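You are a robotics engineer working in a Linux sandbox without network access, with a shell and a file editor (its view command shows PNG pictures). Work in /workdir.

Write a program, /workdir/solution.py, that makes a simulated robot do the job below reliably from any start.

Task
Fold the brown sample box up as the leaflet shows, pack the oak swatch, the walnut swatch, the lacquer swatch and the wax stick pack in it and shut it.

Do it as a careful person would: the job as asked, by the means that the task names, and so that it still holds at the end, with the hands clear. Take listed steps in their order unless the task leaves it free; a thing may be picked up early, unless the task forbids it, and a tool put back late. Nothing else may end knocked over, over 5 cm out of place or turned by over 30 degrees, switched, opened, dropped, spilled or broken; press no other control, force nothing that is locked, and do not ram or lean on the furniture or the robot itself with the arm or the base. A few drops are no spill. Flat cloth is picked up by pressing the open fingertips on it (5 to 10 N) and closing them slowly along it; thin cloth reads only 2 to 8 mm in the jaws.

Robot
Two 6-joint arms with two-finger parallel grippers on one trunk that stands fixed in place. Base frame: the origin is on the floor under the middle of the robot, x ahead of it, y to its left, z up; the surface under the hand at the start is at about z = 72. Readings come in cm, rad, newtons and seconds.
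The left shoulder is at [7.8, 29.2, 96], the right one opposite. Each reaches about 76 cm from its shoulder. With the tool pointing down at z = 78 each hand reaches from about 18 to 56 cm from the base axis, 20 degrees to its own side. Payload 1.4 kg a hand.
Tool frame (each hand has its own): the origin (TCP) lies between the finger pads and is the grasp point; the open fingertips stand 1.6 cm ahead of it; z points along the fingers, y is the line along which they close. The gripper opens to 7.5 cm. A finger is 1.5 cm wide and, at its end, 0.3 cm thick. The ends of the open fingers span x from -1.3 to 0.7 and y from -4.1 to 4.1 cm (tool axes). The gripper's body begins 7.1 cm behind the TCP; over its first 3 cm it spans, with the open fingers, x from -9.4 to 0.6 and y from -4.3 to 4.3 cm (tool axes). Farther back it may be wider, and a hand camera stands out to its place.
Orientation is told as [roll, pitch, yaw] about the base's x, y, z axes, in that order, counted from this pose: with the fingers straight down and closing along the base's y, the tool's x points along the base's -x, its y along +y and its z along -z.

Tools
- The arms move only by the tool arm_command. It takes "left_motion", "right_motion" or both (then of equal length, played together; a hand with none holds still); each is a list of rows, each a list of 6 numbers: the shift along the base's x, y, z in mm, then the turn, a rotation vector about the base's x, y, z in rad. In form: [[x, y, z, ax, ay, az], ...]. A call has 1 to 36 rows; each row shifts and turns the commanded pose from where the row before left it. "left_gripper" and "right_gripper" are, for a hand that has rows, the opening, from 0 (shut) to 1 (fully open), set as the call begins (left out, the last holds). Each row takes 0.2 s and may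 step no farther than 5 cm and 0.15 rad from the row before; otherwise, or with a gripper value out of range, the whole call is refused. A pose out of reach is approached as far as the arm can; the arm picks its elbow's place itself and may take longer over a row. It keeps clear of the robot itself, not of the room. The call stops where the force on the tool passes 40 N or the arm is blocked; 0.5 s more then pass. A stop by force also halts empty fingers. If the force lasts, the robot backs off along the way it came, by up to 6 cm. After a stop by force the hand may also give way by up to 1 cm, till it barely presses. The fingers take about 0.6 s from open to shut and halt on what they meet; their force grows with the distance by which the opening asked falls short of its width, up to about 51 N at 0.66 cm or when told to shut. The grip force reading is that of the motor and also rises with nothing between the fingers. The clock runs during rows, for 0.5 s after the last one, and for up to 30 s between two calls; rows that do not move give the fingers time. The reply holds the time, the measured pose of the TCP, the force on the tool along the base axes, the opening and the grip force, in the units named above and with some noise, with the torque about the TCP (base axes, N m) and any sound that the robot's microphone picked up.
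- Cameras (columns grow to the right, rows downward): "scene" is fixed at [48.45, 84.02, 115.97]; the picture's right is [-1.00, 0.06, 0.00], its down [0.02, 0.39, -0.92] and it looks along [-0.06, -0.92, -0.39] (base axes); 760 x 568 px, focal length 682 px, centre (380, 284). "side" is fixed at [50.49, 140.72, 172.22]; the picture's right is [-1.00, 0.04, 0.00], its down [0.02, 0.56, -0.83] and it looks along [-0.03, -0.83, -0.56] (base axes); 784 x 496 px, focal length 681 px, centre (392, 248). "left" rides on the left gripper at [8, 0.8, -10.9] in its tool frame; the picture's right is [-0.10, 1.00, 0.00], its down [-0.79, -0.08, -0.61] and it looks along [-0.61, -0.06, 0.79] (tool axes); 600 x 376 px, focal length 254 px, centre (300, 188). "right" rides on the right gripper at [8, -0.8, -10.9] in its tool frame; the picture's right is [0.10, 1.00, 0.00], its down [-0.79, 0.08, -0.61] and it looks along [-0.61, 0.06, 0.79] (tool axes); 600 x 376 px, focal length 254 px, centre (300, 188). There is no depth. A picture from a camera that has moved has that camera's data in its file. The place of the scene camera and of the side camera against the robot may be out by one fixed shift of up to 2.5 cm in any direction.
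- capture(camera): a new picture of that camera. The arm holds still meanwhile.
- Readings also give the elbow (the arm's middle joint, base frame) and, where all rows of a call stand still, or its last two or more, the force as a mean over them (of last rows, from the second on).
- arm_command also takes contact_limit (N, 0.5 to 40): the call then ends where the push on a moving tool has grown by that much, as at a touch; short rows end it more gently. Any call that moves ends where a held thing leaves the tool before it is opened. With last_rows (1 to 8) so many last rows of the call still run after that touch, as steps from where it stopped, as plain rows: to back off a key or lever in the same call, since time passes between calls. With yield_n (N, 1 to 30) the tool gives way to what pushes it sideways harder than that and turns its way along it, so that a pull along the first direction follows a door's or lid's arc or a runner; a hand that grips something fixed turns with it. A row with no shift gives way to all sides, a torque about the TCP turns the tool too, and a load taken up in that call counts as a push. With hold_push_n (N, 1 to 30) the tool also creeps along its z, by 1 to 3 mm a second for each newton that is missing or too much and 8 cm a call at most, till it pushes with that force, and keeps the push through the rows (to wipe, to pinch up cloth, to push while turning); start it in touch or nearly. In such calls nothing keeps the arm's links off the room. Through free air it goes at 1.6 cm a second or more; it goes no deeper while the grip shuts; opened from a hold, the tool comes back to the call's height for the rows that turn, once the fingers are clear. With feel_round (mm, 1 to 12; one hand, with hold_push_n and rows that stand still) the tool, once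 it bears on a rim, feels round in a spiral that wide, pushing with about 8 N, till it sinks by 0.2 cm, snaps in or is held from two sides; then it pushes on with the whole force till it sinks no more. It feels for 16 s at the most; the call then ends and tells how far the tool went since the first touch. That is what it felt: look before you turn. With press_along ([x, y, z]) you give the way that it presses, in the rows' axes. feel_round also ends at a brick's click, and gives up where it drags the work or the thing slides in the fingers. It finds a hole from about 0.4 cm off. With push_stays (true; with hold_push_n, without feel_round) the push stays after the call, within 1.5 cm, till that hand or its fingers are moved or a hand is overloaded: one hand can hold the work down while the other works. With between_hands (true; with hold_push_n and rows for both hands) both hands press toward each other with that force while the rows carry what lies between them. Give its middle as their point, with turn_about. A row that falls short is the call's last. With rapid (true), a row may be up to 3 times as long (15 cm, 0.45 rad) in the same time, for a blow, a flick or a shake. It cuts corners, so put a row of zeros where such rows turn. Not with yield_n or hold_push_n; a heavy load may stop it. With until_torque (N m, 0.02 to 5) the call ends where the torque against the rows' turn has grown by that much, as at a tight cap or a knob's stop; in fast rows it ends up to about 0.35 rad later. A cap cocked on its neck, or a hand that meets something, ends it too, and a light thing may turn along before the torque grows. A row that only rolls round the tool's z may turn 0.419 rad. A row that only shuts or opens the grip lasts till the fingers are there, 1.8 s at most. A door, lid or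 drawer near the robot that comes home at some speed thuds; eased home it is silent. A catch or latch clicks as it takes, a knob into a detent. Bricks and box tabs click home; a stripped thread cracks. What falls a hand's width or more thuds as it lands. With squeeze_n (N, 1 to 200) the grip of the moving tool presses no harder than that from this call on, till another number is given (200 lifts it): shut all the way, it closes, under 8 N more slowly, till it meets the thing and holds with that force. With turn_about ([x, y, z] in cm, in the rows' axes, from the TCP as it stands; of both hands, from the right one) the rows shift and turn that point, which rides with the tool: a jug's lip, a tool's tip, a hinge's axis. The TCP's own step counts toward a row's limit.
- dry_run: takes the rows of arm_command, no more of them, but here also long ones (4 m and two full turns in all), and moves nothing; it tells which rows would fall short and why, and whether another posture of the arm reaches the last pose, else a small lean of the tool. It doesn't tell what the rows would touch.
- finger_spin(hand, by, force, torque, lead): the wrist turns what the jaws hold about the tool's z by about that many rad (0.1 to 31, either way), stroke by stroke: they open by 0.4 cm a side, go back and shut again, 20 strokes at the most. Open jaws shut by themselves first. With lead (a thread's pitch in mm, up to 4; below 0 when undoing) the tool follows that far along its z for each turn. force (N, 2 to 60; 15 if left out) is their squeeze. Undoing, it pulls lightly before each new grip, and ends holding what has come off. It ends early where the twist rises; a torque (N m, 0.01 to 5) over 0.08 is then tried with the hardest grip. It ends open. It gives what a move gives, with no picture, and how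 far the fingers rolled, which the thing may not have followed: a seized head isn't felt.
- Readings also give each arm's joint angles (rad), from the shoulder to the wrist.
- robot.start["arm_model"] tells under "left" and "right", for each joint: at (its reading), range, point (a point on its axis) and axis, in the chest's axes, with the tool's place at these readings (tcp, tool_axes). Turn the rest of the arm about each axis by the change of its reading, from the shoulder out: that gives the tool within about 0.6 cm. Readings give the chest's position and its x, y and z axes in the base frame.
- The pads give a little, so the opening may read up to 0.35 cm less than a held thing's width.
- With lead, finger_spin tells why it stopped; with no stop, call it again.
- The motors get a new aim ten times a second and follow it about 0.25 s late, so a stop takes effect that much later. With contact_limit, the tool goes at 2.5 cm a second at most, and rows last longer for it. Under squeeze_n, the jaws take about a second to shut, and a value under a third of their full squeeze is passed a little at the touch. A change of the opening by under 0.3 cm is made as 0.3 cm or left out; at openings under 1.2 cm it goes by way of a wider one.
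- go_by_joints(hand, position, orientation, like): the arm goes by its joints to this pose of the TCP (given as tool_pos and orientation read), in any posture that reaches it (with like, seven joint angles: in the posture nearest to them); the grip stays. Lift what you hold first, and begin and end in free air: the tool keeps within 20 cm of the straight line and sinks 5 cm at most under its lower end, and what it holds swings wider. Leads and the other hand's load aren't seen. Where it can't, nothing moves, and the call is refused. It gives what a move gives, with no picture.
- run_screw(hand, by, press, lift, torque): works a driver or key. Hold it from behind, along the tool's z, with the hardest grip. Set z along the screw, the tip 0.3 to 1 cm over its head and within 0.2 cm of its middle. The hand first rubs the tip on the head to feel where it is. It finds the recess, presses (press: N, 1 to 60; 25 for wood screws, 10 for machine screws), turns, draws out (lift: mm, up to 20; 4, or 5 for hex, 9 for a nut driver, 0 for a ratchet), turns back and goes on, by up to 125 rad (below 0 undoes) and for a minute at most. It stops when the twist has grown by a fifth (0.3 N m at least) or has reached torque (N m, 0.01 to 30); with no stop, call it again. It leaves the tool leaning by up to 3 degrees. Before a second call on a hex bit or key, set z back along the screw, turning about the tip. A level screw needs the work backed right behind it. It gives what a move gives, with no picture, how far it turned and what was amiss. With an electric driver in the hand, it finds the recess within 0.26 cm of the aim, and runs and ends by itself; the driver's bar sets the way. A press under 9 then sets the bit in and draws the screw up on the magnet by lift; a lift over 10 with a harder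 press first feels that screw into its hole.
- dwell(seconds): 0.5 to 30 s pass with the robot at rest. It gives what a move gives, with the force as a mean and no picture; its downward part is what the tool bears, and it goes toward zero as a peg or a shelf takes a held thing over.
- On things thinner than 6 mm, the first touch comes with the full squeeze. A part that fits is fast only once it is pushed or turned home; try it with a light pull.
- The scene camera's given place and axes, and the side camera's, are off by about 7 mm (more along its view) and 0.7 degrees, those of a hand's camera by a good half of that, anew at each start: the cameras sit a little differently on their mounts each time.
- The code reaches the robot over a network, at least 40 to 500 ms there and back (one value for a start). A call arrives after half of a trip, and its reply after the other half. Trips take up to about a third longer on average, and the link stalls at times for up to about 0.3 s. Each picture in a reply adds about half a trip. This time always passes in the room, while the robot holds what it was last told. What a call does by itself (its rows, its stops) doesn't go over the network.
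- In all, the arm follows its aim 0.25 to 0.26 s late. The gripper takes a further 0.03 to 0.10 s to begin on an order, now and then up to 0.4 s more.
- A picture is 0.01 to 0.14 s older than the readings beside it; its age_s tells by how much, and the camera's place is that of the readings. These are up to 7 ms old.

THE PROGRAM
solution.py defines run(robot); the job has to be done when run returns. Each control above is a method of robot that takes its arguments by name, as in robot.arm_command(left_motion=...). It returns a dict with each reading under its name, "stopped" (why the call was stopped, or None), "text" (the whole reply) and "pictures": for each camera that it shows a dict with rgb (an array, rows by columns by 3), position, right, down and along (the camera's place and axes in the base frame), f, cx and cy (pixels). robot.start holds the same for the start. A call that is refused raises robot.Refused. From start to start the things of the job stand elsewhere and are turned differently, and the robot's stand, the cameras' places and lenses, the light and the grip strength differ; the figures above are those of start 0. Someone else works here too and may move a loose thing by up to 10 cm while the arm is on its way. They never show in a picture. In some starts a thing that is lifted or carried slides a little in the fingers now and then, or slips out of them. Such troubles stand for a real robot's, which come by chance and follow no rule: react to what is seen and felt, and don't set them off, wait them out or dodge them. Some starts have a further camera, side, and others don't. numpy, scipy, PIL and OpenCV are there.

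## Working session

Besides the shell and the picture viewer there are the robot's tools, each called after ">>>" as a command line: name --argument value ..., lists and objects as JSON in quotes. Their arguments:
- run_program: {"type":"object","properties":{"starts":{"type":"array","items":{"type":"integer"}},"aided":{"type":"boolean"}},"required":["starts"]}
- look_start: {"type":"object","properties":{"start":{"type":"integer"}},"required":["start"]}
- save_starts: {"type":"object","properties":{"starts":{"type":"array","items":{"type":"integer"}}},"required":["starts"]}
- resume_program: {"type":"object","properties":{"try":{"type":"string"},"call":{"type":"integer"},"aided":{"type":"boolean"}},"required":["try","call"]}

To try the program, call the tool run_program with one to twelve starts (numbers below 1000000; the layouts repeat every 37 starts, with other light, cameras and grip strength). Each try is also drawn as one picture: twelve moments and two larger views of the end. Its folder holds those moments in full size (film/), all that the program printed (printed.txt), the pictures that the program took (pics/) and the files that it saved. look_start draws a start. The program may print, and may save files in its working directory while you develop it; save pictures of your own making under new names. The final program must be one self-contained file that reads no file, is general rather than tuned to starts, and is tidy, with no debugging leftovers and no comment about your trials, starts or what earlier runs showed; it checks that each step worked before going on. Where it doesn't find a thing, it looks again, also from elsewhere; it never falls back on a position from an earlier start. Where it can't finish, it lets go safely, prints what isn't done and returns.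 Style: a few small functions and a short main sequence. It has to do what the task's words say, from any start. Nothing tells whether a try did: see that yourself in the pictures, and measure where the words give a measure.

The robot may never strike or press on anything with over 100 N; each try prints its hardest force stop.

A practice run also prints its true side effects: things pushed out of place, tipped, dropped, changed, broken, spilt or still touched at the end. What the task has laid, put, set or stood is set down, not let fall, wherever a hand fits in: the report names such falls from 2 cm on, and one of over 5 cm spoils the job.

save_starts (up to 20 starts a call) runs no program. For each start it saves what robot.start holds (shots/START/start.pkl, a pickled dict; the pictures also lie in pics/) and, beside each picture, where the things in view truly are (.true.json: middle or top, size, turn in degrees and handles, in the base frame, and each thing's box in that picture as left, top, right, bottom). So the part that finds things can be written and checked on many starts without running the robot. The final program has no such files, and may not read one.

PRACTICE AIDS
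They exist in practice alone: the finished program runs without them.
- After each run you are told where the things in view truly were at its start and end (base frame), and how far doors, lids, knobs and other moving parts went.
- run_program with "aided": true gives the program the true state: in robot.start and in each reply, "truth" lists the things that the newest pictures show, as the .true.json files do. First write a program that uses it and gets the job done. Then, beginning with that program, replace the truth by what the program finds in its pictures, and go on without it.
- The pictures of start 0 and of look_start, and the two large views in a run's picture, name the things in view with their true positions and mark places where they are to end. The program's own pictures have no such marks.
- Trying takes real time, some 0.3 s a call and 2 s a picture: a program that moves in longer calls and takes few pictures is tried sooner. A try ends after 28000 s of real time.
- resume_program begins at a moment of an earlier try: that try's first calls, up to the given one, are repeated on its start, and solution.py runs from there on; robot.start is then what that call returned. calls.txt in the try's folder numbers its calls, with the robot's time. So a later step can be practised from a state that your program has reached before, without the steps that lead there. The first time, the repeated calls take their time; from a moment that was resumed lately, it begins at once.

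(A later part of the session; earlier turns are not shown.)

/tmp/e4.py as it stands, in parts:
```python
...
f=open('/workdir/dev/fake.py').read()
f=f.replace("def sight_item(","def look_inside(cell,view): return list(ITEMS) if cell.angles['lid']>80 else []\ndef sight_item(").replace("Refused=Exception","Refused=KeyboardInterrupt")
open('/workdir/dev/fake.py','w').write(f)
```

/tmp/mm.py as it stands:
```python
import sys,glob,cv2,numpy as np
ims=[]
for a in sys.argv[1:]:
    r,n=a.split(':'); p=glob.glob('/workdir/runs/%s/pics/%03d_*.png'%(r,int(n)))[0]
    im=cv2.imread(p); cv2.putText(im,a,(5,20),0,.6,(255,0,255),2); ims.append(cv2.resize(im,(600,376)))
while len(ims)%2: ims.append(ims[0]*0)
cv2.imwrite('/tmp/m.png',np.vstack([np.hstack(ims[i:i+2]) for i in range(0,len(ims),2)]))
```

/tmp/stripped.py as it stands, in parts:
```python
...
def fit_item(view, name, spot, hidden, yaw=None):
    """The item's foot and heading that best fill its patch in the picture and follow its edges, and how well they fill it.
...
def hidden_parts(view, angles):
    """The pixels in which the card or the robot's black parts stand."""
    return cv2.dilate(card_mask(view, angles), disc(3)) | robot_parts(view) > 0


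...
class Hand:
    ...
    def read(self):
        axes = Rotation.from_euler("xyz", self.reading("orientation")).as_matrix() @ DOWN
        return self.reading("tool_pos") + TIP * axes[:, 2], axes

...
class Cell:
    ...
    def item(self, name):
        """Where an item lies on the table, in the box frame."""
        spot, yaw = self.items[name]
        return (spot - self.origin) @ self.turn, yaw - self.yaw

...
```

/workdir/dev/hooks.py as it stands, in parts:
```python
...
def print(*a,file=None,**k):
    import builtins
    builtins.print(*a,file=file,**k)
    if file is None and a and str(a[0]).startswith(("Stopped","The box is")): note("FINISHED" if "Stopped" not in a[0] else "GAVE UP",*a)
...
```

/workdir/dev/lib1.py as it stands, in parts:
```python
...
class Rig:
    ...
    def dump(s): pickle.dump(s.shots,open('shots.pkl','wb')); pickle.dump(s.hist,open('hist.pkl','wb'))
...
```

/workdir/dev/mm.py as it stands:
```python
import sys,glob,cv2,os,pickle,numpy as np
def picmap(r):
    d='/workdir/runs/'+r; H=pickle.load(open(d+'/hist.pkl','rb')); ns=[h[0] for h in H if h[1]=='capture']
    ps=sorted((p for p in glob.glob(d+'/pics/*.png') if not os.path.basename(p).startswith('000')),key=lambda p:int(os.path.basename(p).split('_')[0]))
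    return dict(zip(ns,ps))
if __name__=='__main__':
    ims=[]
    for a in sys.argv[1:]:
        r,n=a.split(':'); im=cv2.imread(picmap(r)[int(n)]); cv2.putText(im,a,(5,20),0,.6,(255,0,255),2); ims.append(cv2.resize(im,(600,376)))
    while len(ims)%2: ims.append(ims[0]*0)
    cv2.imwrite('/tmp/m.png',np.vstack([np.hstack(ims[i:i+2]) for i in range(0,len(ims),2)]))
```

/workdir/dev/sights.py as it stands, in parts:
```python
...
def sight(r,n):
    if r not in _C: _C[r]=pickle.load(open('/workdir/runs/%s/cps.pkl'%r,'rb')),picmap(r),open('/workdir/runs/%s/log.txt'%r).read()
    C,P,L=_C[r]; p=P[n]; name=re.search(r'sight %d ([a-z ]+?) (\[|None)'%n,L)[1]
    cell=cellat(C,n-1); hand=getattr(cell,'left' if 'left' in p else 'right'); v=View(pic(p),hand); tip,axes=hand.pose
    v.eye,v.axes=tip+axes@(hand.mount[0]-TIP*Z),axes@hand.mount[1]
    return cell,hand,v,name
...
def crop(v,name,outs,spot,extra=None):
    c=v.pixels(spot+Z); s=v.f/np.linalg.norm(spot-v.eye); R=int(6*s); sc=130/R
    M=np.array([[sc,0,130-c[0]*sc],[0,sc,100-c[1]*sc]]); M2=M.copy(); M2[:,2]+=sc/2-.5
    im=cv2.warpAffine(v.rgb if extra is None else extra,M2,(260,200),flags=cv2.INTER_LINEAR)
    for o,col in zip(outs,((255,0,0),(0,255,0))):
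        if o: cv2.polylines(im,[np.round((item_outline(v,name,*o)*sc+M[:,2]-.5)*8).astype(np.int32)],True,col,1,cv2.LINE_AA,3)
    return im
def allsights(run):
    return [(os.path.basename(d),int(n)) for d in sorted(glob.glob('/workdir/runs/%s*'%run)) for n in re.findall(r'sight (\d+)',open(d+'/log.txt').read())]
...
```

```bash
cd /workdir; for s in 59 63; do echo "=== $s"; awk '/--- carry/{c++} {l[NR]=$0} /--- shut/{if(!e)e=NR} END{s=0; for(i=e;i>0;i--){ if(l[i] ~ /--- raise/){s=i;break}}; for(i=s;i<e;i++)print l[i]}' runs/072_start$s/log.txt | grep -v "route\|TXT\|felt" | tail -n +8 | cut -c1-150; done
```

```text
=== 59
  held 627 r tip [-7.3,7.4,12.5] w 0.28 g 20 F [-1,1,-4] back=73 lid=-2 wingL=91 boxerr [-0.6,-1.3] 2.4 tilt 2
look 635 r 0.85 off [-0.4,-0.9,-0.4] [-3.7,4.5,2.0] boxerr [-0.2,-0.2] 0.1 bearL 96/88 back 30/33 lid 2/-0 wingL 95/96
--- carry oak swatch left 270 30 1 0 [-3.2,3.3,0.3] -360 3
  sight 638 oak swatch [-1.0,0.1,0.1] -1.5 0.92
  trim 640 [-0.16,-0.07,-0.31] [-0.01,0.0,0.11] [0.1,-0.7,-0.0]
  sight 641 oak swatch [0.2,-0.3,-0.2] 0.96 1.0
  trim 642 [-0.16,-0.07,-0.31] [-0.15,-0.02,0.06] [0.1,-0.1,0.0]
  picked 644 l tip [-14.0,-30.0,0.3] w 4.48 g 13 F [1,-1,0]  boxerr [-0.2,-0.2] 0.1
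  miss [-0.28,0.06,-0.09] 1.97
look 647 l 0.52 off [0.5,0.4,-0.6] [2.8,-1.4,-3.2] boxerr [-0.2,-0.2] 0.1
  trim 650 [0.07,0.08,-0.18] [0.01,-0.01,-0.05] [-0.6,-0.0,-0.3]
  trim 652 [0.14,-0.02,-0.52] [0.0,-0.01,0.08] [-0.6,-0.0,-0.3]
  over 653 l tip [-3.2,3.9,1.5] w 4.48 g 12 F [1,0,0]  boxerr [-0.2,-0.2] 0.1
  set 654 l tip [-3.4,5.4,1.2] w 4.45 g 13 F [1,-1,0]  boxerr [-0.2,-0.2] 0.1
--- carry walnut swatch left 270 22 1 0 [3.2,3.3,0.3] -360 3
  sight 658 walnut swatch [-1.4,-0.4,-0.1] -1.01 0.86
  trim 660 [-0.16,-0.17,-0.29] [0.17,0.11,-0.12] [0.1,-0.7,-0.2]
  sight 661 walnut swatch [0.2,-0.1,-0.3] -0.19 0.89
  trim 662 [-0.16,-0.17,-0.29] [0.08,0.07,-0.09] [0.2,-0.7,-0.4]
  picked 664 l tip [-25.2,-30.2,0.0] w 4.48 g 13 F [0,-1,1]  boxerr [-0.2,-0.2] 0.1
  miss [-0.18,-0.03,-0.2] 1.11
look 667 l 0.51 off [0.5,0.4,-0.6] [2.8,-1.4,-3.2] boxerr [-0.2,-0.2] 0.1
  trim 671 [0.12,0.01,-0.08] [0.08,-0.07,-0.01] [-0.3,0.1,-0.4]
  trim 673 [0.18,-0.08,-0.53] [0.03,-0.06,0.02] [-0.7,-0.0,-0.2]
  over 674 l tip [3.1,3.8,1.4] w 4.48 g 12 F [1,0,0]  boxerr [-0.2,-0.2] 0.1
  set 675 l tip [3.2,5.0,0.9] w 4.48 g 12 F [1,-1,3]  boxerr [-0.2,-0.2] 0.1
--- carry lacquer swatch left 90 22 1 0 [-3.2,-2.6,0.3] -180 2
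  sight 679 lacquer swatch [-0.7,-0.3,-0.4] 0.94 0.83
  trim 682 [0.13,-0.07,-0.22] [-0.15,-0.0,0.15] [-0.4,0.1,0.3]
  sight 683 lacquer swatch [0.3,0.4,-0.8] -0.48 0.86
  trim 685 [0.27,-0.2,-0.69] [-0.05,0.01,0.13] [-0.9,-0.2,-0.3]
  picked 687 l tip [-18.4,-16.9,0.0] w 4.48 g 12 F [-2,1,2]  boxerr [-0.2,-0.2] 0.1
  miss [-0.38,0.16,0.25] 0.91
look 690 l 0.57 off [0.4,0.5,-1.2] [2.7,0.4,-3.3] boxerr [-0.1,-0.2] 1.0
  trim 691 [0.0,0.0,0.0] [0.06,0.09,-0.01] [-0.2,0.3,-0.3]
  trim 693 [0.02,-0.06,-0.44] [0.01,-0.08,0.0] [-0.6,0.1,-0.3]
  over 694 l tip [-3.3,-2.1,1.5] w 4.48 g 12 F [0,0,1]  boxerr [-0.1,-0.2] 1.0
  set 695 l tip [-3.2,-2.1,0.4] w 4.48 g 13 F [-2,0,0]  boxerr [-0.1,-0.2] 1.0
--- carry wax stick pack left 166 46 1 1.2 [-15.23,-24.9,0.0] -194.45 3
  sight 699 wax stick pack [-1.7,-0.1,-0.7] 0.59 0.63
  trim 701 [0.02,-0.13,-0.49] [-0.09,-0.22,0.05] [-0.4,-0.7,0.1]
  sight 702 wax stick pack [0.3,-0.1,-0.5] -1.34 0.86
  trim 703 [0.02,-0.13,-0.49] [-0.07,-0.04,0.05] [-0.4,-0.8,-0.2]
  picked 705 l tip [-27.3,-10.6,0.2] w 5.96 g 12 F [1,-1,0]  boxerr [-0.1,-0.2] 1.0
  miss [-0.11,0.17,-0.04] 0.99
  trim 709 [-0.03,-0.11,-0.38] [-0.01,0.05,0.13] [-0.2,-0.3,-0.4]
  over 710 l tip [-14.8,-25.2,1.1] w 5.94 g 12 F [1,0,1]  boxerr [-0.1,-0.2] 1.0
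  set 711 l tip [-14.7,-25.2,0.1] w 5.94 g 12 F [0,-1,0]  boxerr [-0.1,-0.2] 1.0
--- carry wax stick pack left 90 12 1 0 [3.2,-2.6,0.3] -180 1
  sight 715 wax stick pack [0.1,-0.8,-0.7] 0.48 0.91
  trim 717 [0.08,-0.32,-0.51] [-0.04,0.06,0.06] [-0.7,-0.1,-0.0]
  sight 718 wax stick pack [0.1,0.3,-1.2] 1.08 0.95
  trim 719 [0.08,-0.32,-0.51] [0.08,0.13,0.05] [-0.6,-0.1,0.4]
  picked 721 l tip [-15.1,-25.3,-0.8] w 3.92 g 14 F [-1,0,1]  boxerr [-0.1,-0.2] 1.0
  miss [-0.05,-0.15,-0.05] 1.35
look 724 l 0.72 off [0.4,0.5,-0.8] [3.0,-1.4,-3.2] boxerr [-0.1,-0.1] 0.2
  trim 725 [0.0,0.0,0.0] [-0.06,-0.12,-0.18] [-0.5,-0.1,0.3]
  trim 727 [0.02,-0.2,-0.43] [0.0,-0.02,0.09] [-0.6,-0.2,0.1]
  over 728 l tip [3.2,-2.4,1.3] w 3.92 g 14 F [-1,2,-1]  boxerr [-0.1,-0.1] 0.2
  set 729 l tip [3.2,-2.4,0.3] w 3.92 g 14 F [1,0,1]  boxerr [-0.1,-0.1] 0.2
look 734 r 0.86 off [-0.3,-0.9,-0.6] [-5.6,1.6,1.8] boxerr [-0.2,0.2] -0.4
  inside oak swatch 0.777831 [-3.0,4.25,0.3] 0
  inside walnut swatch 0.68689674 [3.25,3.75,0.3] 0
  inside lacquer swatch 0.013829672 [-2.75,-2.75,0.3] 0
  inside wax stick pack 0.9112868 [3.25,-2.5,0.3] 0
located 747 5 [39.88,-11.58] -169.3 boxerr [-0.4,0.5] 0.3 front=90 inner=180 back=30 lid=2 tuck=79 sideR=90 fearR=90 wingR=97 sideL=90 fearL=90 wingL=
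look 750 r 0.88 off [-0.5,-0.8,-0.7] [-5.8,1.3,1.8] boxerr [-0.2,0.3] -0.4
  inside oak swatch 0.79948264 [-3.0,4.25,0.3] 0
  inside walnut swatch 0.7116756 [3.25,3.75,0.3] 0
  inside lacquer swatch 0.035406437 [-3.25,-2.25,0.3] 90
  inside wax stick pack 0.91832864 [3.25,-2.5,0.3] 0
items False
items False
=== 63
  held 574 r tip [-7.4,6.8,12.6] w 0.32 g 18 F [0,1,-2] back=72 lid=6 wingL=94 boxerr [0.7,-0.0] 0.4
resync right [0.4,-0.14,0.03]
look 582 r 0.88 off [0.2,-0.2,-0.2] [-1.6,1.2,-2.6] boxerr [0.4,0.2] -0.6 back 30/32 lid 1/-0 wingL 95/96
--- carry oak swatch left 270 36 1 0 [-3.2,3.3,0.3] -360 3
  sight 585 oak swatch [0.2,0.0,-0.5] 5.05 0.94
  trim 587 [-0.22,0.12,-0.29] [0.02,-0.06,0.02] [0.1,-0.0,0.2]
  sight 588 oak swatch [-0.0,0.1,-0.4] -5.12 1.0
  trim 590 [-0.22,-0.16,-0.33] [0.07,0.01,-0.13] [0.1,-0.5,-0.2]
  picked 592 l tip [-25.4,-35.8,0.3] w 4.47 g 11 F [0,0,1]  boxerr [0.4,0.2] -0.6
  miss [-0.17,-0.02,0.09] 1.56
look 595 l 0.53 off [-0.1,0.1,-0.1] [-1.7,0.8,3.0] boxerr [0.4,0.2] -0.6
  trim 600 [0.08,0.45,0.4] [-0.04,-0.09,-0.18] [0.1,0.0,-0.4]
  trim 602 [0.09,0.18,-0.48] [-0.0,-0.12,-0.16] [-0.3,-0.3,-0.3]
  over 603 l tip [-3.1,3.9,1.6] w 4.47 g 11 F [1,0,0]  boxerr [0.4,0.2] -0.6
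  set 604 l tip [-3.3,5.4,0.9] w 4.47 g 11 F [0,-1,1]  boxerr [0.4,0.2] -0.6
--- carry walnut swatch left 270 30 1 0 [3.2,3.3,0.3] -360 3
  sight 608 walnut swatch [0.8,0.3,-0.5] 3.95 0.88
  trim 610 [-0.13,0.13,-0.25] [0.05,0.0,-0.06] [0.0,-0.3,0.1]
  sight 611 walnut swatch [0.4,-0.1,-0.3] -2.89 0.92
  trim 612 [-0.13,0.13,-0.25] [0.07,0.03,-0.09] [-0.1,-0.5,-0.7]
  picked 614 l tip [-21.1,-23.6,0.4] w 4.47 g 14 F [1,0,0]  boxerr [0.4,0.2] -0.6
  miss [-0.12,0.12,0.07] 1.38
look 617 l 0.59 off [0.1,0.0,-0.2] [-0.5,1.0,3.0] boxerr [0.2,0.3] -0.9
  trim 620 [0.02,0.12,-0.41] [-0.11,-0.07,0.02] [-0.4,-0.3,-0.1]
  trim 621 [0.02,0.12,-0.41] [-0.03,-0.19,-0.1] [-0.5,-0.4,-0.2]
  over 622 l tip [3.2,4.0,1.8] w 4.47 g 14 F [0,0,0]  boxerr [0.2,0.3] -0.9
  set 623 l tip [3.2,5.3,0.8] w 4.47 g 14 F [1,-1,0]  boxerr [0.2,0.3] -0.9
--- carry lacquer swatch right 180 42 1 0 [-2.9,-2.6,0.3] -90 2
  sight 628 lacquer swatch [0.1,-0.5,-0.2] 1.37 0.89
  trim 630 [-0.36,0.35,-0.22] [-0.04,-0.1,-0.02] [0.7,-0.1,0.0]
  sight 631 lacquer swatch [-0.3,0.3,-0.1] -0.5 0.9
  trim 632 [-0.36,0.35,-0.22] [0.03,0.06,-0.08] [0.8,-0.7,-0.1]
  picked 634 r tip [-23.2,-2.9,0.7] w 5.48 g 14 F [1,0,1]  boxerr [0.2,0.3] -0.9
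  miss [-0.18,0.05,0.14] 0.98
look 638 r 0.56 off [-0.4,0.9,-0.6] [-3.2,1.7,-2.6] boxerr [0.5,-0.9] 0.8
  trim 640 [-0.34,0.09,-0.02] [-0.22,0.02,0.07] [-0.7,0.5,0.1]
  trim 641 [-0.34,0.09,-0.02] [-0.05,0.03,-0.07] [-0.7,0.5,0.1]
  over 642 r tip [-3.0,-3.3,2.5] w 5.46 g 14 F [1,0,3]  boxerr [0.5,-0.9] 0.8
  blocked place
look 645 r 0.53 off [-0.4,0.9,-0.6] [-3.2,1.7,-2.6] boxerr [0.5,-0.9] 0.8
  trim 647 [-0.12,0.18,-0.26] [-0.23,0.02,0.08] [-0.2,0.8,0.2]
  trim 648 [-0.12,0.18,-0.26] [-0.12,0.02,0.08] [-0.2,0.6,0.1]
  over 649 r tip [3.0,-3.5,2.0] w 5.46 g 14 F [1,1,3]  boxerr [0.5,-0.9] 0.8
  set 650 r tip [2.9,-3.6,1.2] w 5.46 g 13 F [1,1,5]  boxerr [0.5,-0.9] 0.8
--- carry wax stick pack left 284 51 1 1.8 [-9.53,-21.42,0.0] -317.75 3
  sight 655 wax stick pack [-0.0,1.0,-1.0] 2.44 0.76
  trim 657 [-0.22,0.08,-0.4] [0.08,-0.05,-0.12] [-0.4,-0.7,0.1]
  sight 658 wax stick pack [0.5,-0.2,-0.6] 0.1 1.0
  trim 660 [-0.1,0.03,-0.59] [0.09,0.01,0.08] [-0.4,-0.6,0.2]
  picked 662 l tip [-29.6,-14.9,0.5] w 3.93 g 9 F [0,0,0]  boxerr [0.5,-0.9] 0.8
  miss [-0.26,0.05,-0.07] 0.98
  trim 667 [-0.37,-0.13,-0.04] [-0.08,0.01,0.11] [0.1,-0.1,0.1]
  over 668 l tip [-8.7,-22.1,1.8] w 3.93 g 9 F [1,-1,0]  boxerr [0.5,-0.9] 0.8
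  set 669 l tip [-8.7,-22.1,0.7] w 3.93 g 9 F [1,0,0]  boxerr [0.5,-0.9] 0.8
--- carry wax stick pack left 270 30 1 0 [-3.2,-2.6,0.3] -360 1
  sight 673 wax stick pack [-0.2,-0.1,-0.8] 14.29 1.0
  trim 675 [-0.31,0.04,-0.42] [-0.08,0.02,0.1] [-0.3,-0.4,0.1]
  sight 676 wax stick pack [0.0,0.1,-0.6] -1.01 0.98
  trim 677 [-0.31,0.04,-0.42] [0.0,0.03,0.1] [-0.2,-0.3,-0.4]
  picked 679 l tip [-10.5,-20.9,-0.1] w 3.91 g 12 F [1,-1,1]  boxerr [0.5,-0.9] 0.8
  miss [-0.45,0.21,-0.04] 1.83
look 682 l 0.64 off [0.3,-0.5,-0.2] [-1.0,0.4,3.0] boxerr [0.4,-0.6] -0.8
  trim 685 [-0.33,-0.18,-0.16] [0.04,-0.06,-0.14] [-0.5,-0.1,-0.0]
  trim 687 [-0.24,-0.18,-0.53] [-0.0,0.01,0.06] [-0.6,-0.2,-0.1]
  over 688 l tip [-3.2,-2.1,1.4] w 3.91 g 12 F [0,0,0]  boxerr [0.4,-0.6] -0.8
  set 689 l tip [-3.1,-1.9,0.5] w 3.91 g 13 F [0,0,3]  boxerr [0.4,-0.6] -0.8
look 694 r 0.9 off [-0.1,0.3,-0.3] [-3.0,0.4,-2.6] boxerr [0.1,0.6] -0.9
  inside oak swatch 0.8046527 [-3.5,4.25,0.3] 0
  inside walnut swatch 0.69656926 [3.25,4.75,0.3] 0
  inside lacquer swatch 0.8394259 [2.5,0.0,0.3] 90
  inside wax stick pack 0.93319213 [-3.0,-3.0,0.3] 0
```

```bash
cd /workdir; W=150 dev/part 072_start39 735 800 | head -40; cat dev/sights.py; cat src/c_wfind.py
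```

```text
  picked 735 l tip [-30.1,-33.2,0.1] w 4.46 g 15 F [1,1,0]  boxerr [0.1,0.1] 1.6
  miss [-0.22,0.18,-0.13] 1.01
look 738 l 0.67 off [0.2,0.3,-0.7] [2.3,-1.2,-1.2] boxerr [0.0,0.1] 1.1
  over 742 l tip [3.2,3.6,1.4] w 4.46 g 16 F [-1,0,0]  boxerr [0.0,0.1] 1.1
  set 743 l tip [3.3,4.9,0.5] w 4.46 g 15 F [0,-1,1]  boxerr [0.0,0.1] 1.1
--- carry lacquer swatch left 270 12 1 0 [-3.2,-2.6,0.3] -360 2
  sight 747 lacquer swatch None None 0.15
!!! FAILED 747 pack lacquer swatch the lacquer swatch is not where it was
located 760 5 [38.43,-11.72] -166.68 boxerr [0.1,0.2] 0.7 front=90 inner=180 back=33 tuck=79 sideR=90 fearR=90 wingR=102 sideL=90 fearL=90 wingL=102 T
items True lac [53.3,14.6] wax [69.5,5.1]
--- carry lacquer swatch left 270 12 1 0 [-3.2,-2.6,0.3] -360 2
  sight 763 lacquer swatch None None -0.15
!!! FAILED 763 pack lacquer swatch the lacquer swatch is not where it was
located 776 5 [38.47,-11.79] -166.72 boxerr [0.1,0.1] 0.7 front=90 inner=180 back=33 tuck=79 sideR=90 fearR=90 wingR=102 sideL=90 fearL=90 wingL=102 T
items True lac [53.4,14.5] wax [69.6,5.0]
--- carry lacquer swatch left 270 12 1 0 [-3.2,-2.6,0.3] -360 2
  sight 779 lacquer swatch None None -0.24
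!!! FAILED 779 pack lacquer swatch the lacquer swatch is not where it was
located 792 5 [38.44,-11.73] -166.67 boxerr [0.1,0.2] 0.7 front=90 inner=180 back=33 tuck=79 sideR=90 fearR=90 wingR=102 sideL=90 fearL=90 wingL=102 T
items True lac [53.5,14.6] wax [69.5,5.1]
--- carry lacquer swatch left 90 12 1 0 [-3.2,-2.6,0.3] -180 2
  sight 795 lacquer swatch None None -0.27
!!! FAILED 795 pack lacquer swatch the lacquer swatch is not where it was
# sights.py RUN_startK:n ... : replay item sights; draw outlines -> /tmp/m.png
import sys,json,pickle
sys.path.insert(0,'/workdir/dev')
_a=sys.argv[1:]
exec(open('/workdir/dev/pinch2.py').read().split("if __name__")[0])
from mm import picmap
def pic(p):
    j=json.load(open(p[:-4]+'.json')); j['rgb']=np.array(Image.open(p).convert('RGB')); return j
_C={}
def sight(r,n):
    if r not in _C: _C[r]=pickle.load(open('/workdir/runs/%s/cps.pkl'%r,'rb')),picmap(r),open('/workdir/runs/%s/log.txt'%r).read()
    C,P,L=_C[r]; p=P[n]; name=re.search(r'sight %d ([a-z ]+?) (\[|None)'%n,L)[1]
    cell=cellat(C,n-1); hand=getattr(cell,'left' if 'left' in p else 'right'); v=View(pic(p),hand); tip,axes=hand.pose
    v.eye,v.axes=tip+axes@(hand.mount[0]-TIP*Z),axes@hand.mount[1]
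    return cell,hand,v,name
def item_outline(view, name, spot, yaw):
    return cv2.convexHull(view.pixels(CORNERS * ITEMS[name] @ turn_z(yaw).T + spot).astype(np.float32))[:, 0]


def crop(v,name,outs,spot,extra=None):
    c=v.pixels(spot+Z); s=v.f/np.linalg.norm(spot-v.eye); R=int(6*s); sc=130/R
    M=np.array([[sc,0,130-c[0]*sc],[0,sc,100-c[1]*sc]]); M2=M.copy(); M2[:,2]+=sc/2-.5
    im=cv2.warpAffine(v.rgb if extra is None else extra,M2,(260,200),flags=cv2.INTER_LINEAR)
    for o,col in zip(outs,((255,0,0),(0,255,0))):
        if o: cv2.polylines(im,[np.round((item_outline(v,name,*o)*sc+M[:,2]-.5)*8).astype(np.int32)],True,col,1,cv2.LINE_AA,3)
    return im
def allsights(run):
    return [(os.path.basename(d),int(n)) for d in sorted(glob.glob('/workdir/runs/%s*'%run)) for n in re.findall(r'sight (\d+)',open(d+'/log.txt').read())]
if __name__=='__main__':
    ims=[]
    for a in _a:
        r,n=a.split(':'); cell,hand,v,name=sight(r,int(n)); spot,yaw=cell.item(name)
        f=find_item([v],cell.angles,name,spot,14,yaw); im=crop(v,name,[f,fit_item(v,name,spot,hidden_parts(v,cell.angles),yaw)[:2]],spot)
        cv2.putText(im,'%s:%s z%.1f y%.0f'%(r[9:],n,f[0][2],wrap(f[1]-yaw,180)) if f else 'none',(3,14),0,.45,(255,0,255),1); ims.append(im)
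        if os.environ.get('M'):
            w,g,s=v.tints; ims.append(crop(v,name,[f],spot,np.clip(np.dstack([128+w*700,128+g*700,128+s*120]),0,255).astype('u1')))
    grid(ims,6)
# ---- Finding things on the table; the views' frame has its z = 0 on the table ----

ITEMS = {"oak swatch": (4.5, 5.5, 1.9), "walnut swatch": (4.5, 5.5, 1.9), "lacquer swatch": (4.5, 5.5, 1.9),
         "wax stick pack": (4.0, 5.6, 1.8)}
CORNERS = np.array(list(product((-0.5, 0.5), (-0.5, 0.5), (0, 1))))
FACES = np.array([(1, 5, 7, 3), (0, 4, 5, 1), (4, 6, 7, 5), (6, 2, 3, 7), (2, 0, 1, 3)])
NEIGHBOURS = np.array([(1, 2, 3, 4), (-1, 2, 0, 4), (-1, 3, 0, 1), (-1, 4, 0, 2), (-1, 1, 0, 3)])


def plane(middle, reach, step, z=0.0):
    """A square grid of points round a place."""
    ticks = np.arange(-int(reach / step), int(reach / step) + 1) * step
    return np.stack(np.meshgrid(ticks + middle[0], ticks + middle[1], [z], indexing="ij"), -1)[:, :, 0]


def disc(radius):
    return (np.linalg.norm(plane((0, 0), radius, 1), axis=2) <= radius).astype(np.uint8)


def card_stencil(points, eye):
    """What the card covers of the table, on a 1 cm grid, as seen from the eye."""
    shadow = eye + (points - eye) * (eye[2] / np.maximum(eye[2] - points[:, 2], 5))[:, None]
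    cells = np.clip(np.round(shadow[:, :2]).astype(int) + 40, 0, 80)
    stencil = np.zeros((81, 81), np.uint8)
    stencil[cells[:, 0], cells[:, 1]] = 1
    return cv2.morphologyEx(stencil, cv2.MORPH_CLOSE, np.ones((2, 2)), anchor=(0, 0))


def search_box(views, angles, reach, yaws):
    """The places and headings, the best first, at which the card covers what is brown and leaves the table free."""
    grid, points, found = plane((0, 0), reach + 40, 1), card_points(angles), []
    evidence = [view.flat(view.card_or_table, grid).astype(np.float32) for view in views]
    for yaw in yaws:
        score = 0
        for view, seen in zip(views, evidence):
            stencil = card_stencil(points @ turn_z(yaw).T, view.eye)
            score = score + cv2.matchTemplate(seen, (2.0 * stencil - cv2.dilate(stencil, disc(3))).astype(np.float32), cv2.TM_CCORR)
        found.append((score.max(), vec(*np.unravel_index(score.argmax(), score.shape), reach) - reach, yaw))
    return [way[1:] for way in sorted(found, key=lambda way: -way[0])]


def fitted_share(counts):
    good, total = np.sum(list(counts.values()), 0)
    return good / (total + 10)


def borne_out(counts, hinge):
    """Whether a fit found the edges of the panels that turn with a hinge."""
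    good, total = CARRIED[hinge] @ np.array([counts[name] for name in NAMES])
    return good >= max(8, 0.6 * total)


def register(view, angles, reach, swing, unsure=()):
    """Search round the view's frame for the box, and move the view into the box's true frame."""
    spot, yaw = search_box([view], angles, reach, np.arange(-swing, swing + 1, 4))[0]
    view.enter(spot, turn_z(yaw))
    return fit_view(view, angles, np.zeros(3), vec(2, 2, 1.5, 3, 3, 4), {}, (16, 10, 6, 4, 3), unsure)


def item_signs(view, name, grid):
    """How clearly, at each point of a 0.5 cm grid, a patch of the item's colour stands free on the table."""
    def mean(image, kernel):
        return cv2.filter2D(view.flat(image, grid).astype(np.float32), -1, kernel / kernel.sum())

    signs = mean(view.shares[name], disc(4)) * mean(view.shares["table"], disc(11) - np.pad(disc(8), 3))
    return signs * (0.3 + 0.7 * ramp(mean(ramp(view.tints[1], 0.05, 0.12), disc(7)), 0, 0.04)) if "wax" in name else signs


def item_colour(view, name, spot, scale, hidden):
    """How surely each pixel belongs to the item, judged against the table near it; a swatch's label is left open."""
    warmth, green, shade = view.tints
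    table = (np.linalg.norm(np.indices(hidden.shape).T - view.pixels(spot), axis=2).T < 8 * scale) & (np.abs(warmth) < 0.05)
    warmth, glare = warmth - np.median(np.r_[0, warmth[table]]), ramp(shade - np.median(np.r_[0, shade[table]]), 0.04, 0.16)
    paper = ramp(warmth, 0.01, 0.07) * ramp(warmth, 0.4, 0.3)
    if "wax" in name:
        own = np.maximum(paper, ramp(green, 0.04, 0.1))
    elif "lacquer" in name:
        own = np.maximum(ramp(warmth, -0.05, -0.33), 0.65 * glare * ramp(warmth, 0.04, 0.01))
    else:
        own = np.maximum(ramp(warmth, 0.05, 0.25), ramp(shade, -0.5, -0.9) * (warmth > -0.03) * ("walnut" in name))
    own = (own * ~hidden).astype(np.float32)
    label = cv2.dilate(own, disc(int(1.3 * scale))) * np.maximum(paper * ramp(shade, -0.4, -0.2), glare) * ("swatch" in name)
    return cv2.morphologyEx(np.maximum(own, 0.55 * label), cv2.MORPH_CLOSE, disc(int(0.5 * scale)))


def item_match(view, name, poses, gain, open_view, reach):
    """For poses (foot and heading) of an item: its area in the picture, the gain over it, and how its edges follow steps in colour."""
    turns = Rotation.from_rotvec(np.outer(poses[:, 3], Z), degrees=True).as_matrix()
    corners = view.pixels(CORNERS * ITEMS[name] @ turns.transpose(0, 2, 1) + poses[:, None, :3])
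    faces, ticks = corners[:, FACES], np.linspace(0.06, 0.94, 8)
    one, two = faces[:, :, 2] - faces[:, :, 0], faces[:, :, 3] - faces[:, :, 1]
    areas = np.maximum(one[..., 1] * two[..., 0] - one[..., 0] * two[..., 1], 0) / 2
    blend = np.array([[(1 - u) * (1 - v), u * (1 - v), u * v, (1 - u) * v] for u, v in product(ticks, ticks)])
    along = np.roll(faces, -1, 2) - faces
    points, across = faces[..., None, :] + ticks[:, None] * along[..., None, :], reach * unit(along[..., None, ::-1] * vec(1, -1))
    steps = np.linalg.norm(probe(view.contrasts, points + across) - probe(view.contrasts, points - across), axis=-1)
    shown = (areas > 0)[..., None] * (1 - 0.5 * (areas > 0)[:, NEIGHBOURS] * (NEIGHBOURS >= 0))
    edges = (shown * np.linalg.norm(along, axis=-1) * ((np.tanh(steps / 0.3) - 0.5) * probe(open_view, points)[..., 0]).mean(-1)).sum((1, 2))
    return areas.sum(1), (areas * probe(gain, blend @ faces).mean((-1, -2))).sum(1), edges


def fit_item(view, name, spot, hidden, yaw=None):
    """The item's foot and heading that best fill its patch in the picture and follow its edges, and how well they fill it.

    Where the heading is about known, the item's height against the view is left freer.
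    """
    scale, sight, rise = view.f / np.linalg.norm(spot - view.eye), unit(spot - view.eye), 0.15 if yaw is None else 0.8
    gain, random = (2 * item_colour(view, name, spot, scale, hidden) - 1) * ~hidden, np.random.default_rng(0)
    spread = np.array([[1.5, 0, 0, 0], [0, 1.5, 0, 0], [*sight * 1.5 * rise / max(-sight[2], 0.3), 0], [0, 0, 0, 12]])
    poses = np.array([vec(*spot, (yaw or 0) + swing) + random.normal(size=(120, 4)) @ spread for swing in (0, 0, 30, 60, 90, 120, 150)])
    for reach in np.geomspace(0.5, 0.05, 22):
        match = item_match(view, name, poses.reshape(-1, 4), gain, 1 - hidden.astype(np.float32), max(reach * scale, 1.2))
        (area, filled, edges), scales = np.reshape(match, (3, *poses.shape[:2])), view.f / np.linalg.norm(poses[..., :3] - view.eye, axis=2)
        costs = 0.5 * (poses[..., 2] / rise) ** 2 - filled / (scale * scales) - 1.2 * edges / scales
        costs += 100 * (np.abs(poses[..., 2]) > 2.7 * rise) + 100 * (np.linalg.norm(poses[..., :3] - spot, axis=2) > 5)
        costs += 0 if yaw is None else 4 * np.sin(np.radians(poses[..., 3] - yaw)) ** 2
        best, at = np.take_along_axis(poses, np.argsort(costs)[:, :16, None], 1), np.unravel_index(costs.argmin(), costs.shape)
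        found = poses[at][:3], poses[at][3], filled[at] / max(area[at], 1)
        steps = 0.27 * random.normal(size=(104, 16)) @ (best - best.mean(1, keepdims=True)) + reach * random.normal(size=(104, 4)) * random.random((104, 1)) @ spread
        poses = np.concatenate([best, best[:, random.integers(0, 5, 104)] + steps], 1)
    return found


def robot_parts(view):
    """The pixels of the black parts that reach into the picture from below."""
    _, labels = cv2.connectedComponents((view.tints[2] < -1.05).astype(np.uint8))
    return cv2.dilate(np.isin(labels, labels[-1][labels[-1] > 0]).astype(np.uint8), disc(3))


def hidden_parts(view, angles):
    """The pixels in which the card or the robot's black parts stand."""
    return cv2.dilate(card_mask(view, angles), disc(3)) | robot_parts(view) > 0


def find_item(views, angles, name, middle, reach, about=None):
    """The item's foot and heading, from the view that shows it best; None if none does. A wide search asks for more proof."""
    grid = plane(middle, reach, 0.5, 1.5)
    away = np.linalg.norm(grid - middle, axis=2)
    signs = np.array([item_signs(view, name, grid) for view in views]) * (away < reach + 2)
    total = sum(cv2.dilate(sign, disc(2)) + 0.3 * sign for sign in signs ** 4) * (1 - away / (3 * reach))
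    for _ in range(3):
        apart, found = np.linalg.norm(grid - grid[np.unravel_index(total.argmax(), total.shape)], axis=2), []
        total, near = total * (apart > 6), signs * (apart < 2)
        for view, sign in zip(views, near):
            if sign.max() > 0.3 and near.max() > 0.55 * (reach > 20):
                spot, yaw, fill = fit_item(view, name, grid[np.unravel_index(sign.argmax(), sign.shape)] * vec(1, 1, 0), hidden_parts(view, angles), about)
                if fill > 0.25:
                    found.append((sign.max() * fill * (view.f / np.linalg.norm(spot - view.eye)) ** 0.3, spot, yaw))
        if found:
            return max(found, key=lambda way: way[0])[1:]


def find_packed(view, angles, name):
    """The item's foot and heading in the box, or None; the items' tops are cooler or less green than the card."""
    card, grid = (card_mask(view, angles) > 0) & (robot_parts(view) == 0), plane((0, 0), 7.5, 0.25, 2.2)
    warmth, green = (tint - np.median(tint[card]) for tint in view.tints[:2])
    top = view.flat(view.shares[name] * np.maximum(ramp(green, -0.012, -0.03), ramp(warmth, -0.15, -0.3)), grid)
    found = []
    for yaw in range(0, 180, 15):
        shape = (np.abs(plane((0, 0), 3.75, 0.25) @ turn_z(yaw)) < vec(*ITEMS[name]) / 2).all(2)
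        filled = cv2.filter2D(top, -1, shape / shape.sum(), borderType=cv2.BORDER_CONSTANT)
        found.append((filled.max(), vec(*grid[np.unravel_index(filled.argmax(), filled.shape)][:2], CARD), yaw))
    fill, spot, yaw = max(found, key=lambda way: way[0])
    note("  inside", name, fill, spot, yaw)  # dev
    return (spot, yaw) if fill > 0.36 else None


def find_box(views, angles, reach, yaws, unsure=()):
    """The box's place and heading in the views' frame, and those views that show it, moved into the box's frame."""
    ways, found = search_box(views, angles, reach, yaws), []
    for spot, yaw in [ways[0]] + [way for way in ways if abs(wrap(way[1] - ways[0][1])) > 90][:1]:
        moved = [copy(view).enter(spot, turn_z(yaw)) for view in views]
        shares = np.array([fitted_share(register(view, angles, 5, 8, unsure)) for view in moved])
        found.append((shares.sum(), [(old, new) for old, new, share in zip(views, moved, shares) if share > max(0.4, shares.max() - 0.35)], yaw))
    _, pairs, yaw = max(found, key=lambda way: way[0])
    if not pairs:
        raise Lost("the box was not found")
    steadiest = [pair for pair in pairs if not pair[0].hand] or pairs
    yaw += np.median([wrap(bearing(old.axes @ new.axes[0]) - yaw) for old, new in steadiest])
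    return np.median([old.eye - turn_z(yaw) @ new.eye for old, new in pairs], 0) * vec(1, 1, 0), yaw, [new for _, new in pairs]


class Table:
    """A map, in the base frame, of where the table top is free and where something stands on it."""
    GRID = plane((45, 0), 75, 1)

    def __init__(self):
        self.free = self.clear = self.room = self.heights = self.fixed = np.zeros(self.GRID.shape[:2])

    def measure(self, views, origin, turn, covered):
        """Make the map from views in the box's frame; the table counts as free under the covered points."""
        grid = (self.GRID - origin * vec(1, 1, 0)) @ turn
        votes = 0
        for view in views:
            shown = view.flat(1.0 - robot_parts(view), grid) > 0.9
            votes = votes + shown * (ramp(view.flat(view.shares["table"], grid), 0.3, 0.7) - 0.4)
        seen = cv2.morphologyEx((votes > 0.05).astype(np.uint8), cv2.MORPH_OPEN, disc(1))
        cells = self.cells(covered @ turn.T + origin)
        seen = cv2.morphologyEx(seen | cv2.dilate(self.marked(cells), disc(1)), cv2.MORPH_CLOSE, disc(2))
        labels = cv2.connectedComponents(seen)[1]
        seen = labels == labels[self.cells(origin)]
        taken = ~seen & (np.cumsum(seen, 0) > 12)
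        self.free = distance_transform_edt(seen)
        self.clear = distance_transform_edt(~taken) - distance_transform_edt(taken)
        self.fixed = np.clip(6 * (1.5 - self.clear), 0, 28)

    def lay_out(self, spots):
        """Enter the items that lie at these spots."""
        apart = np.min([np.linalg.norm((self.GRID - spot)[..., :2], axis=2) for spot in [*spots, -999 * X]], 0)
        self.heights, self.room = np.maximum(self.fixed, 2.8 * (apart < 4.2)), np.minimum(self.clear, apart - 5.5)

    @contextmanager
    def ignoring_items(self):
        heights, self.heights = self.heights, self.fixed
        try:
            yield
        finally:
            self.heights = heights

    def near(self, spot):
        """Whether a spot lies on the table or at its very edge."""
        return self.free[self.cells(plane(spot, 3, 1))].any()

    def meets(self, points):
        """Which of these points lie in something that stands on the table."""
        heights = self.heights[self.cells(points)]
        return (heights > 0) & (points[..., 2] < TABLE + heights)

    def cells(self, points):
        cells = np.clip(np.round(points[..., :2] - self.GRID[0, 0, :2]).astype(int), 0, len(self.GRID) - 1)
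        return cells[..., 0], cells[..., 1]

    def marked(self, cells):
        marks = np.zeros(self.GRID.shape[:2], np.uint8)
        marks[cells] = 1
        return marks


def fit_hinges(view, angles, tip, spread, doubts, vague):
    """Fit a view without the vague hinges, then seek those that it shows, then fit all together."""
    counts = fit_view(view, angles, tip, spread, {}, (24, 16, 10, 6, 4), vague)
    for name in vague:
        good, total = counts[name]
        if doubts[name] > 5 or good < 0.7 * total - 2:
            scan_hinge([view], angles, name, doubts[name], 120 * (doubts[name] > 5 and good < 0.4 * total))
    return fit_view(view, angles, tip, spread / 2, {name: min(doubts[name], 6) for name in doubts}, (8, 6, 4, 3))


def fit_close(view, angles, tip, slid, doubts):
    """Fit a hand camera's view and the hinges in doubt to the box, in up to three ways.

    Returns the best fit's view and angles, and how many of each panel's edge points it found.
    """
    spread, fits = vec(0.5 + slid, 0.5 + slid, 0.5, 2, 2, 3 + 2 * slid), []
    for least, reach in ((5, 0), (0, 0), (0, 6)):
        moved, found = copy(view), dict(angles)
        if reach:
            spot, yaw = search_box([view], angles, reach, range(-12, 13, 4))[0]
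            moved.enter(spot, turn_z(yaw))
        counts = fit_hinges(moved, found, tip, spread, doubts, [name for name in HINGES if doubts.get(name, 0) > least])
        cost = surprise(np.linalg.norm(moved.eye - view.eye), 0.7 + slid) + sum(surprise(found[name] - angles[name], doubts[name]) for name in doubts)
        fits.append((support(moved, found, 1) - cost, moved, found, counts))
        if fitted_share(counts) > 0.8:
            break
    return max(fits, key=lambda fit: fit[0])[1:]
```

```bash
cd /workdir; python3 dev/mm.py 072_start39:747 072_start39:763 072_start39:795 072_start59:734
```

```text
(no output)
```

View /tmp/m.png

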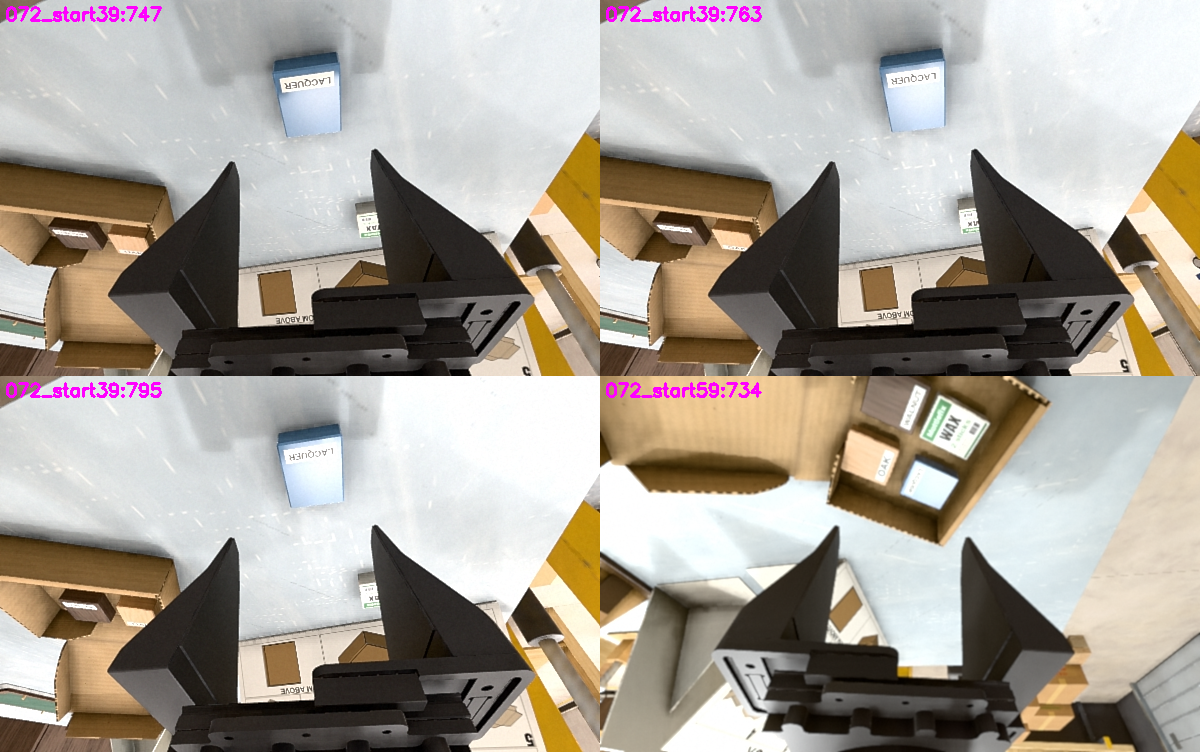

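```bash
cd /workdir; sed -n 1,75p src/c_view.py; cat dev/evl3.py; cat > /tmp/t1.py <<'EOF'
import sys
sys.argv=['x']
exec(open('/workdir/dev/sights.py').read().split("if __name__=='__main__':\n    ims")[0])
for n in (747,763,795):
    cell,hand,v,name=sight('072_start39',n)
    w,g,s=v.tints
    x={747:308,763:312,795:312}[n]
    print(n,[ (y,round(float(w[y,x]),2),round(float(s[y,x]),2)) for y in range(50,150,8)], np.round(w[100,x-60],2),np.round(s[100,x-60],2))
EOF
python3 /tmp/t1.py
```

```text
# ---- Pictures ----

class View:
    """One picture with its camera; eye and axes are in whatever frame the caller sets."""

    def __init__(self, picture, hand=None):
        self.rgb, self.hand = np.asarray(picture["rgb"]), hand
        self.eye = vec(*picture["position"])
        u, _, v = np.linalg.svd(np.array([picture["right"], picture["down"], picture["along"]]).T)
        self.axes = u @ v
        self.f, self.centre = picture["f"], vec(picture["cx"], picture["cy"])
        colour = self.rgb.astype(np.float32)
        self.brown = cv2.GaussianBlur(colour[..., 0] - colour[..., 2], (0, 0), 0.6)
        red = cv2.GaussianBlur(np.log(colour[..., 0] + 15), (0, 0), 0.6)
        self.flutes = cv2.GaussianBlur(cv2.morphologyEx(red, cv2.MORPH_BLACKHAT, np.ones((7, 7))), (0, 0), 1.0)
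        self.level = max(float(np.percentile(self.brown, 97)), 25.0)
        bright = colour.max(2)
        dark = (bright < 0.42 * np.percentile(bright, 90)) & (self.brown < 0.22 * self.level)
        thick = cv2.morphologyEx(dark.astype(np.uint8), cv2.MORPH_OPEN, np.ones((9, 9)))
        self.masked = cv2.dilate(thick, np.ones((9, 9)))

    @cached_property
    def tints(self):
        """Each pixel's warmth, greenness and brightness (as logarithms) against the table, the coolest large surface."""
        red, green, blue = np.log(cv2.GaussianBlur(self.rgb.astype(np.float32), (0, 0), 0.8) + 8).transpose(2, 0, 1)
        tints = np.array([red - blue, green - (red + blue) / 2, (red + green + blue) / 3])
        lit = tints[2] > np.percentile(tints[2], 90) - 0.8
        counts = gaussian_filter1d(np.histogram(tints[0][lit], 200, (-1, 1))[0].astype(float), 1.5)
        first = np.argmax(counts > 0.2 * counts.max())
        table = lit & (np.abs(tints[0] + 1 - (first + np.argmax(counts[first:first + 8]) + 0.5) / 100) < 0.03)
        return tints - np.median(tints[:, table], 1)[:, None, None]

    @cached_property
    def shares(self):
        """How well each pixel fits the colour of the table, of the card and of each item."""
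        warmth, green, shade = self.tints
        lit = ramp(shade, -1.25, -0.95)
        return {"table": ramp(np.abs(warmth), 0.08, 0.045) * lit, "card": ramp(warmth, 0.28, 0.42) * lit,
                "oak swatch": ramp(warmth, 0.15, 0.35) * ramp(shade, -0.55, -0.3),
                "walnut swatch": ramp(warmth, 0.08, 0.2) * ramp(shade, -0.3, -0.55) * ramp(shade, -1.7, -1.35),
                "lacquer swatch": ramp(warmth, -0.1, -0.25),
                "wax stick pack": np.maximum(ramp(warmth, 0.02, 0.06) * ramp(warmth, 0.3, 0.2), ramp(green, 0.04, 0.1)) * ramp(shade, -0.9, -0.6)}

    @cached_property
    def card_or_table(self):
        return (self.shares["card"] - self.shares["table"]).astype(np.float32)

    @cached_property
    def contrasts(self):
        return np.ascontiguousarray(self.tints.transpose(1, 2, 0) * vec(2.5, 1, 1), np.float32)

    def flat(self, image, points):
        """The image's values at these points; 0 where they are out of view."""
        return sample(image, self.pixels(points), 1) * ((points - self.eye) @ self.axes[:, 2] > 2)

    def pixels(self, points):
        local = (points - self.eye) @ self.axes
        return local[..., :2] / np.maximum(local[..., 2:], 0.5) * self.f + self.centre

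    def rays(self, pixels):
        flat = (np.asarray(pixels, float) - self.centre) / self.f
        return np.concatenate([flat, np.ones_like(flat[..., :1])], -1) @ self.axes.T

    def on_plane(self, pixels, z):
        rays = self.rays(pixels)
        return self.eye + rays * ((z - self.eye[2]) / rays[..., 2])[..., None]

    def shift(self, step, about):
        turn = rot(step[3:])
        self.eye, self.axes = about + turn @ (self.eye - about) + step[:3], turn @ self.axes

    def enter(self, origin, turn):
        """Change to the frame that has this origin and these axes in the present one."""
        self.eye, self.axes = (self.eye - origin) @ turn, turn.T @ self.axes
        return self
# replay the looks of a run with the present fit
import sys,time,pickle
ARGS=sys.argv[1:]
exec(open('/workdir/dev/dbg.py').read())
def mkview(l):
    A,eye,axes=l['before']
    return View(dict(rgb=l['rgb'],position=eye,right=axes[:,0],down=axes[:,1],along=axes[:,2],f=l['f'],cx=l['centre'][0],cy=l['centre'][1]))
bad=[];shs=[];t=time.time();errs={};healed=0
for d in sum([sorted(glob.glob('/workdir/runs/'+a+'*')) for a in ARGS[1:]],[]):
    LK=pickle.load(open(d+'/looks.pkl','rb')); known={}; cur={}
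    for l in LK[::int(os.environ.get('EVERY',1))]:
        A=dict(l['before'][0]); T=l['truth']
        D={k:3 for k in HINGES if abs(A[k])>8}
        if T.get('inner',0)>176 and T['front']>85:
            A.update(front=90,inner=180,sideL=90,sideR=90,fearR=90,fearL=90 if T['fearL']>60 else T['fearL'])
            D={k:v for k,v in D.items() if k not in ('front','inner','sideL','sideR','fearL','fearR')}
            l['unsure']={k:v for k,v in l['unsure'].items() if k not in('front','inner')}
        for k in HINGES:
            if 'ear' in k and A['side'+k[-1]]>60 and A[k]<30:
                if k in known: A[k]=known[k]; D[k]=3
                else: D[k]=12
        D.update({k:max(v,D.get(k,0)) for k,v in l['unsure'].items()})
        B=dict(A); v,A,counts=fit_close(mkview(l),A,l['tip'],l['slid'],D); sh=fitted_share(counts); shs.append(sh)
        if sh>.55: known.update({k:A[k] for k in D if 'ear' in k and counts[k][0]>=max(8,.6*counts[k][1])})
        ch={k:(round(B[k]),round(A[k]),round(T.get(k,-99))) for k in D if k in l['unsure'] or abs(A[k]-B[k])>1}
        for k,x in ch.items():
            if k in T: errs.setdefault(k[:4],[]).append(x[1]-x[2])
        w={k:x for k,x in ch.items() if abs(x[1]-x[2])>7 and (x[2]>-99 or abs(x[1]-x[0])>12)}
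        if w or sh<.6:
            print(d[-2:],l['n'],l['hand'][0],'%.2f'%sh,*['%s%s %d>%d/%d(%d/%d)'%('*'*(k in l['unsure']),k,*x,*counts[k]) for k,x in w.items()]); bad.append(draw(v,A)); cv2.putText(bad[-1],'%s %d'%(d[-2:],l['n']),(3,20),0,.6,(255,0,255),2)
print(*['%s %.1f'%(k,np.percentile(np.abs(e),80)) for k,e in sorted(errs.items())],'share',np.percentile(shs,[3,15,50]),len(shs),len(bad),time.time()-t)
pickle.dump(bad,open('/tmp/bad%s.pkl'%ARGS[0],'wb'))
747 [(50, -0.03, -0.71), (58, -0.58, -1.21), (66, -0.51, -0.83), (74, -0.08, -0.11), (82, 0.05, 0.11), (90, -0.06, 0.11), (98, -0.1, 0.11), (106, -0.11, 0.09), (114, -0.13, 0.05), (122, -0.16, 0.01), (130, -0.18, -0.05), (138, 0.01, -0.03), (146, 0.0, 0.01)] 0.01 -0.08
763 [(50, -0.06, -0.87), (58, -0.54, -1.05), (66, -0.26, -0.24), (74, 0.04, -0.08), (82, 0.03, 0.07), (90, -0.04, 0.11), (98, -0.04, 0.11), (106, -0.08, 0.08), (114, -0.13, 0.06), (122, -0.16, 0.03), (130, -0.1, -0.05), (138, -0.0, 0.01), (146, -0.0, 0.05)] -0.0 -0.09
795 [(50, -0.11, -0.92), (58, -0.53, -1.01), (66, -0.17, -0.01), (74, 0.02, 0.08), (82, 0.02, 0.08), (90, 0.0, 0.09), (98, -0.02, 0.08), (106, -0.06, 0.06), (114, -0.1, 0.04), (122, -0.15, 0.01), (130, -0.06, -0.08), (138, -0.01, 0.01), (146, -0.01, 0.06)] -0.0 -0.07
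```

```bash
cd /workdir; cp -r src /tmp/src_072b; cat > dev/lac.py <<'EOF'
# lac.py out.pkl name runs... : replay sights of one item
import sys,time
_b=sys.argv[1:]; sys.argv=['x']
exec(open('/workdir/dev/sights.py').read().split("if __name__=='__main__':\n    ims")[0])
res={}
for run in _b[2:]:
    for r,n in allsights(run):
        L=open('/workdir/runs/%s/log.txt'%r).read()
        if not re.search(r'sight %d %s'%(n,_b[1]),L): continue
        try: cell,hand,v,name=sight(r,n)
        except Exception as e: continue
        spot,yaw=cell.item(name); f=fit_item(v,name,spot,hidden_parts(v,cell.angles),yaw)
        res[r,n]=(f,crop(v,name,[None,f[:2]],spot))
pickle.dump(res,open(_b[0],'wb')); print(len(res),np.percentile([x[0][2] for x in res.values()],[0,5,10,25,50]).round(2))
EOF
time python3 dev/lac.py /tmp/lacA.pkl lacq 072 071 070 069
```

```text
75 [-0.43 -0.18  0.49  0.76  0.86]
real	0m39.718s
user	0m36.930s
sys	0m5.651s
```

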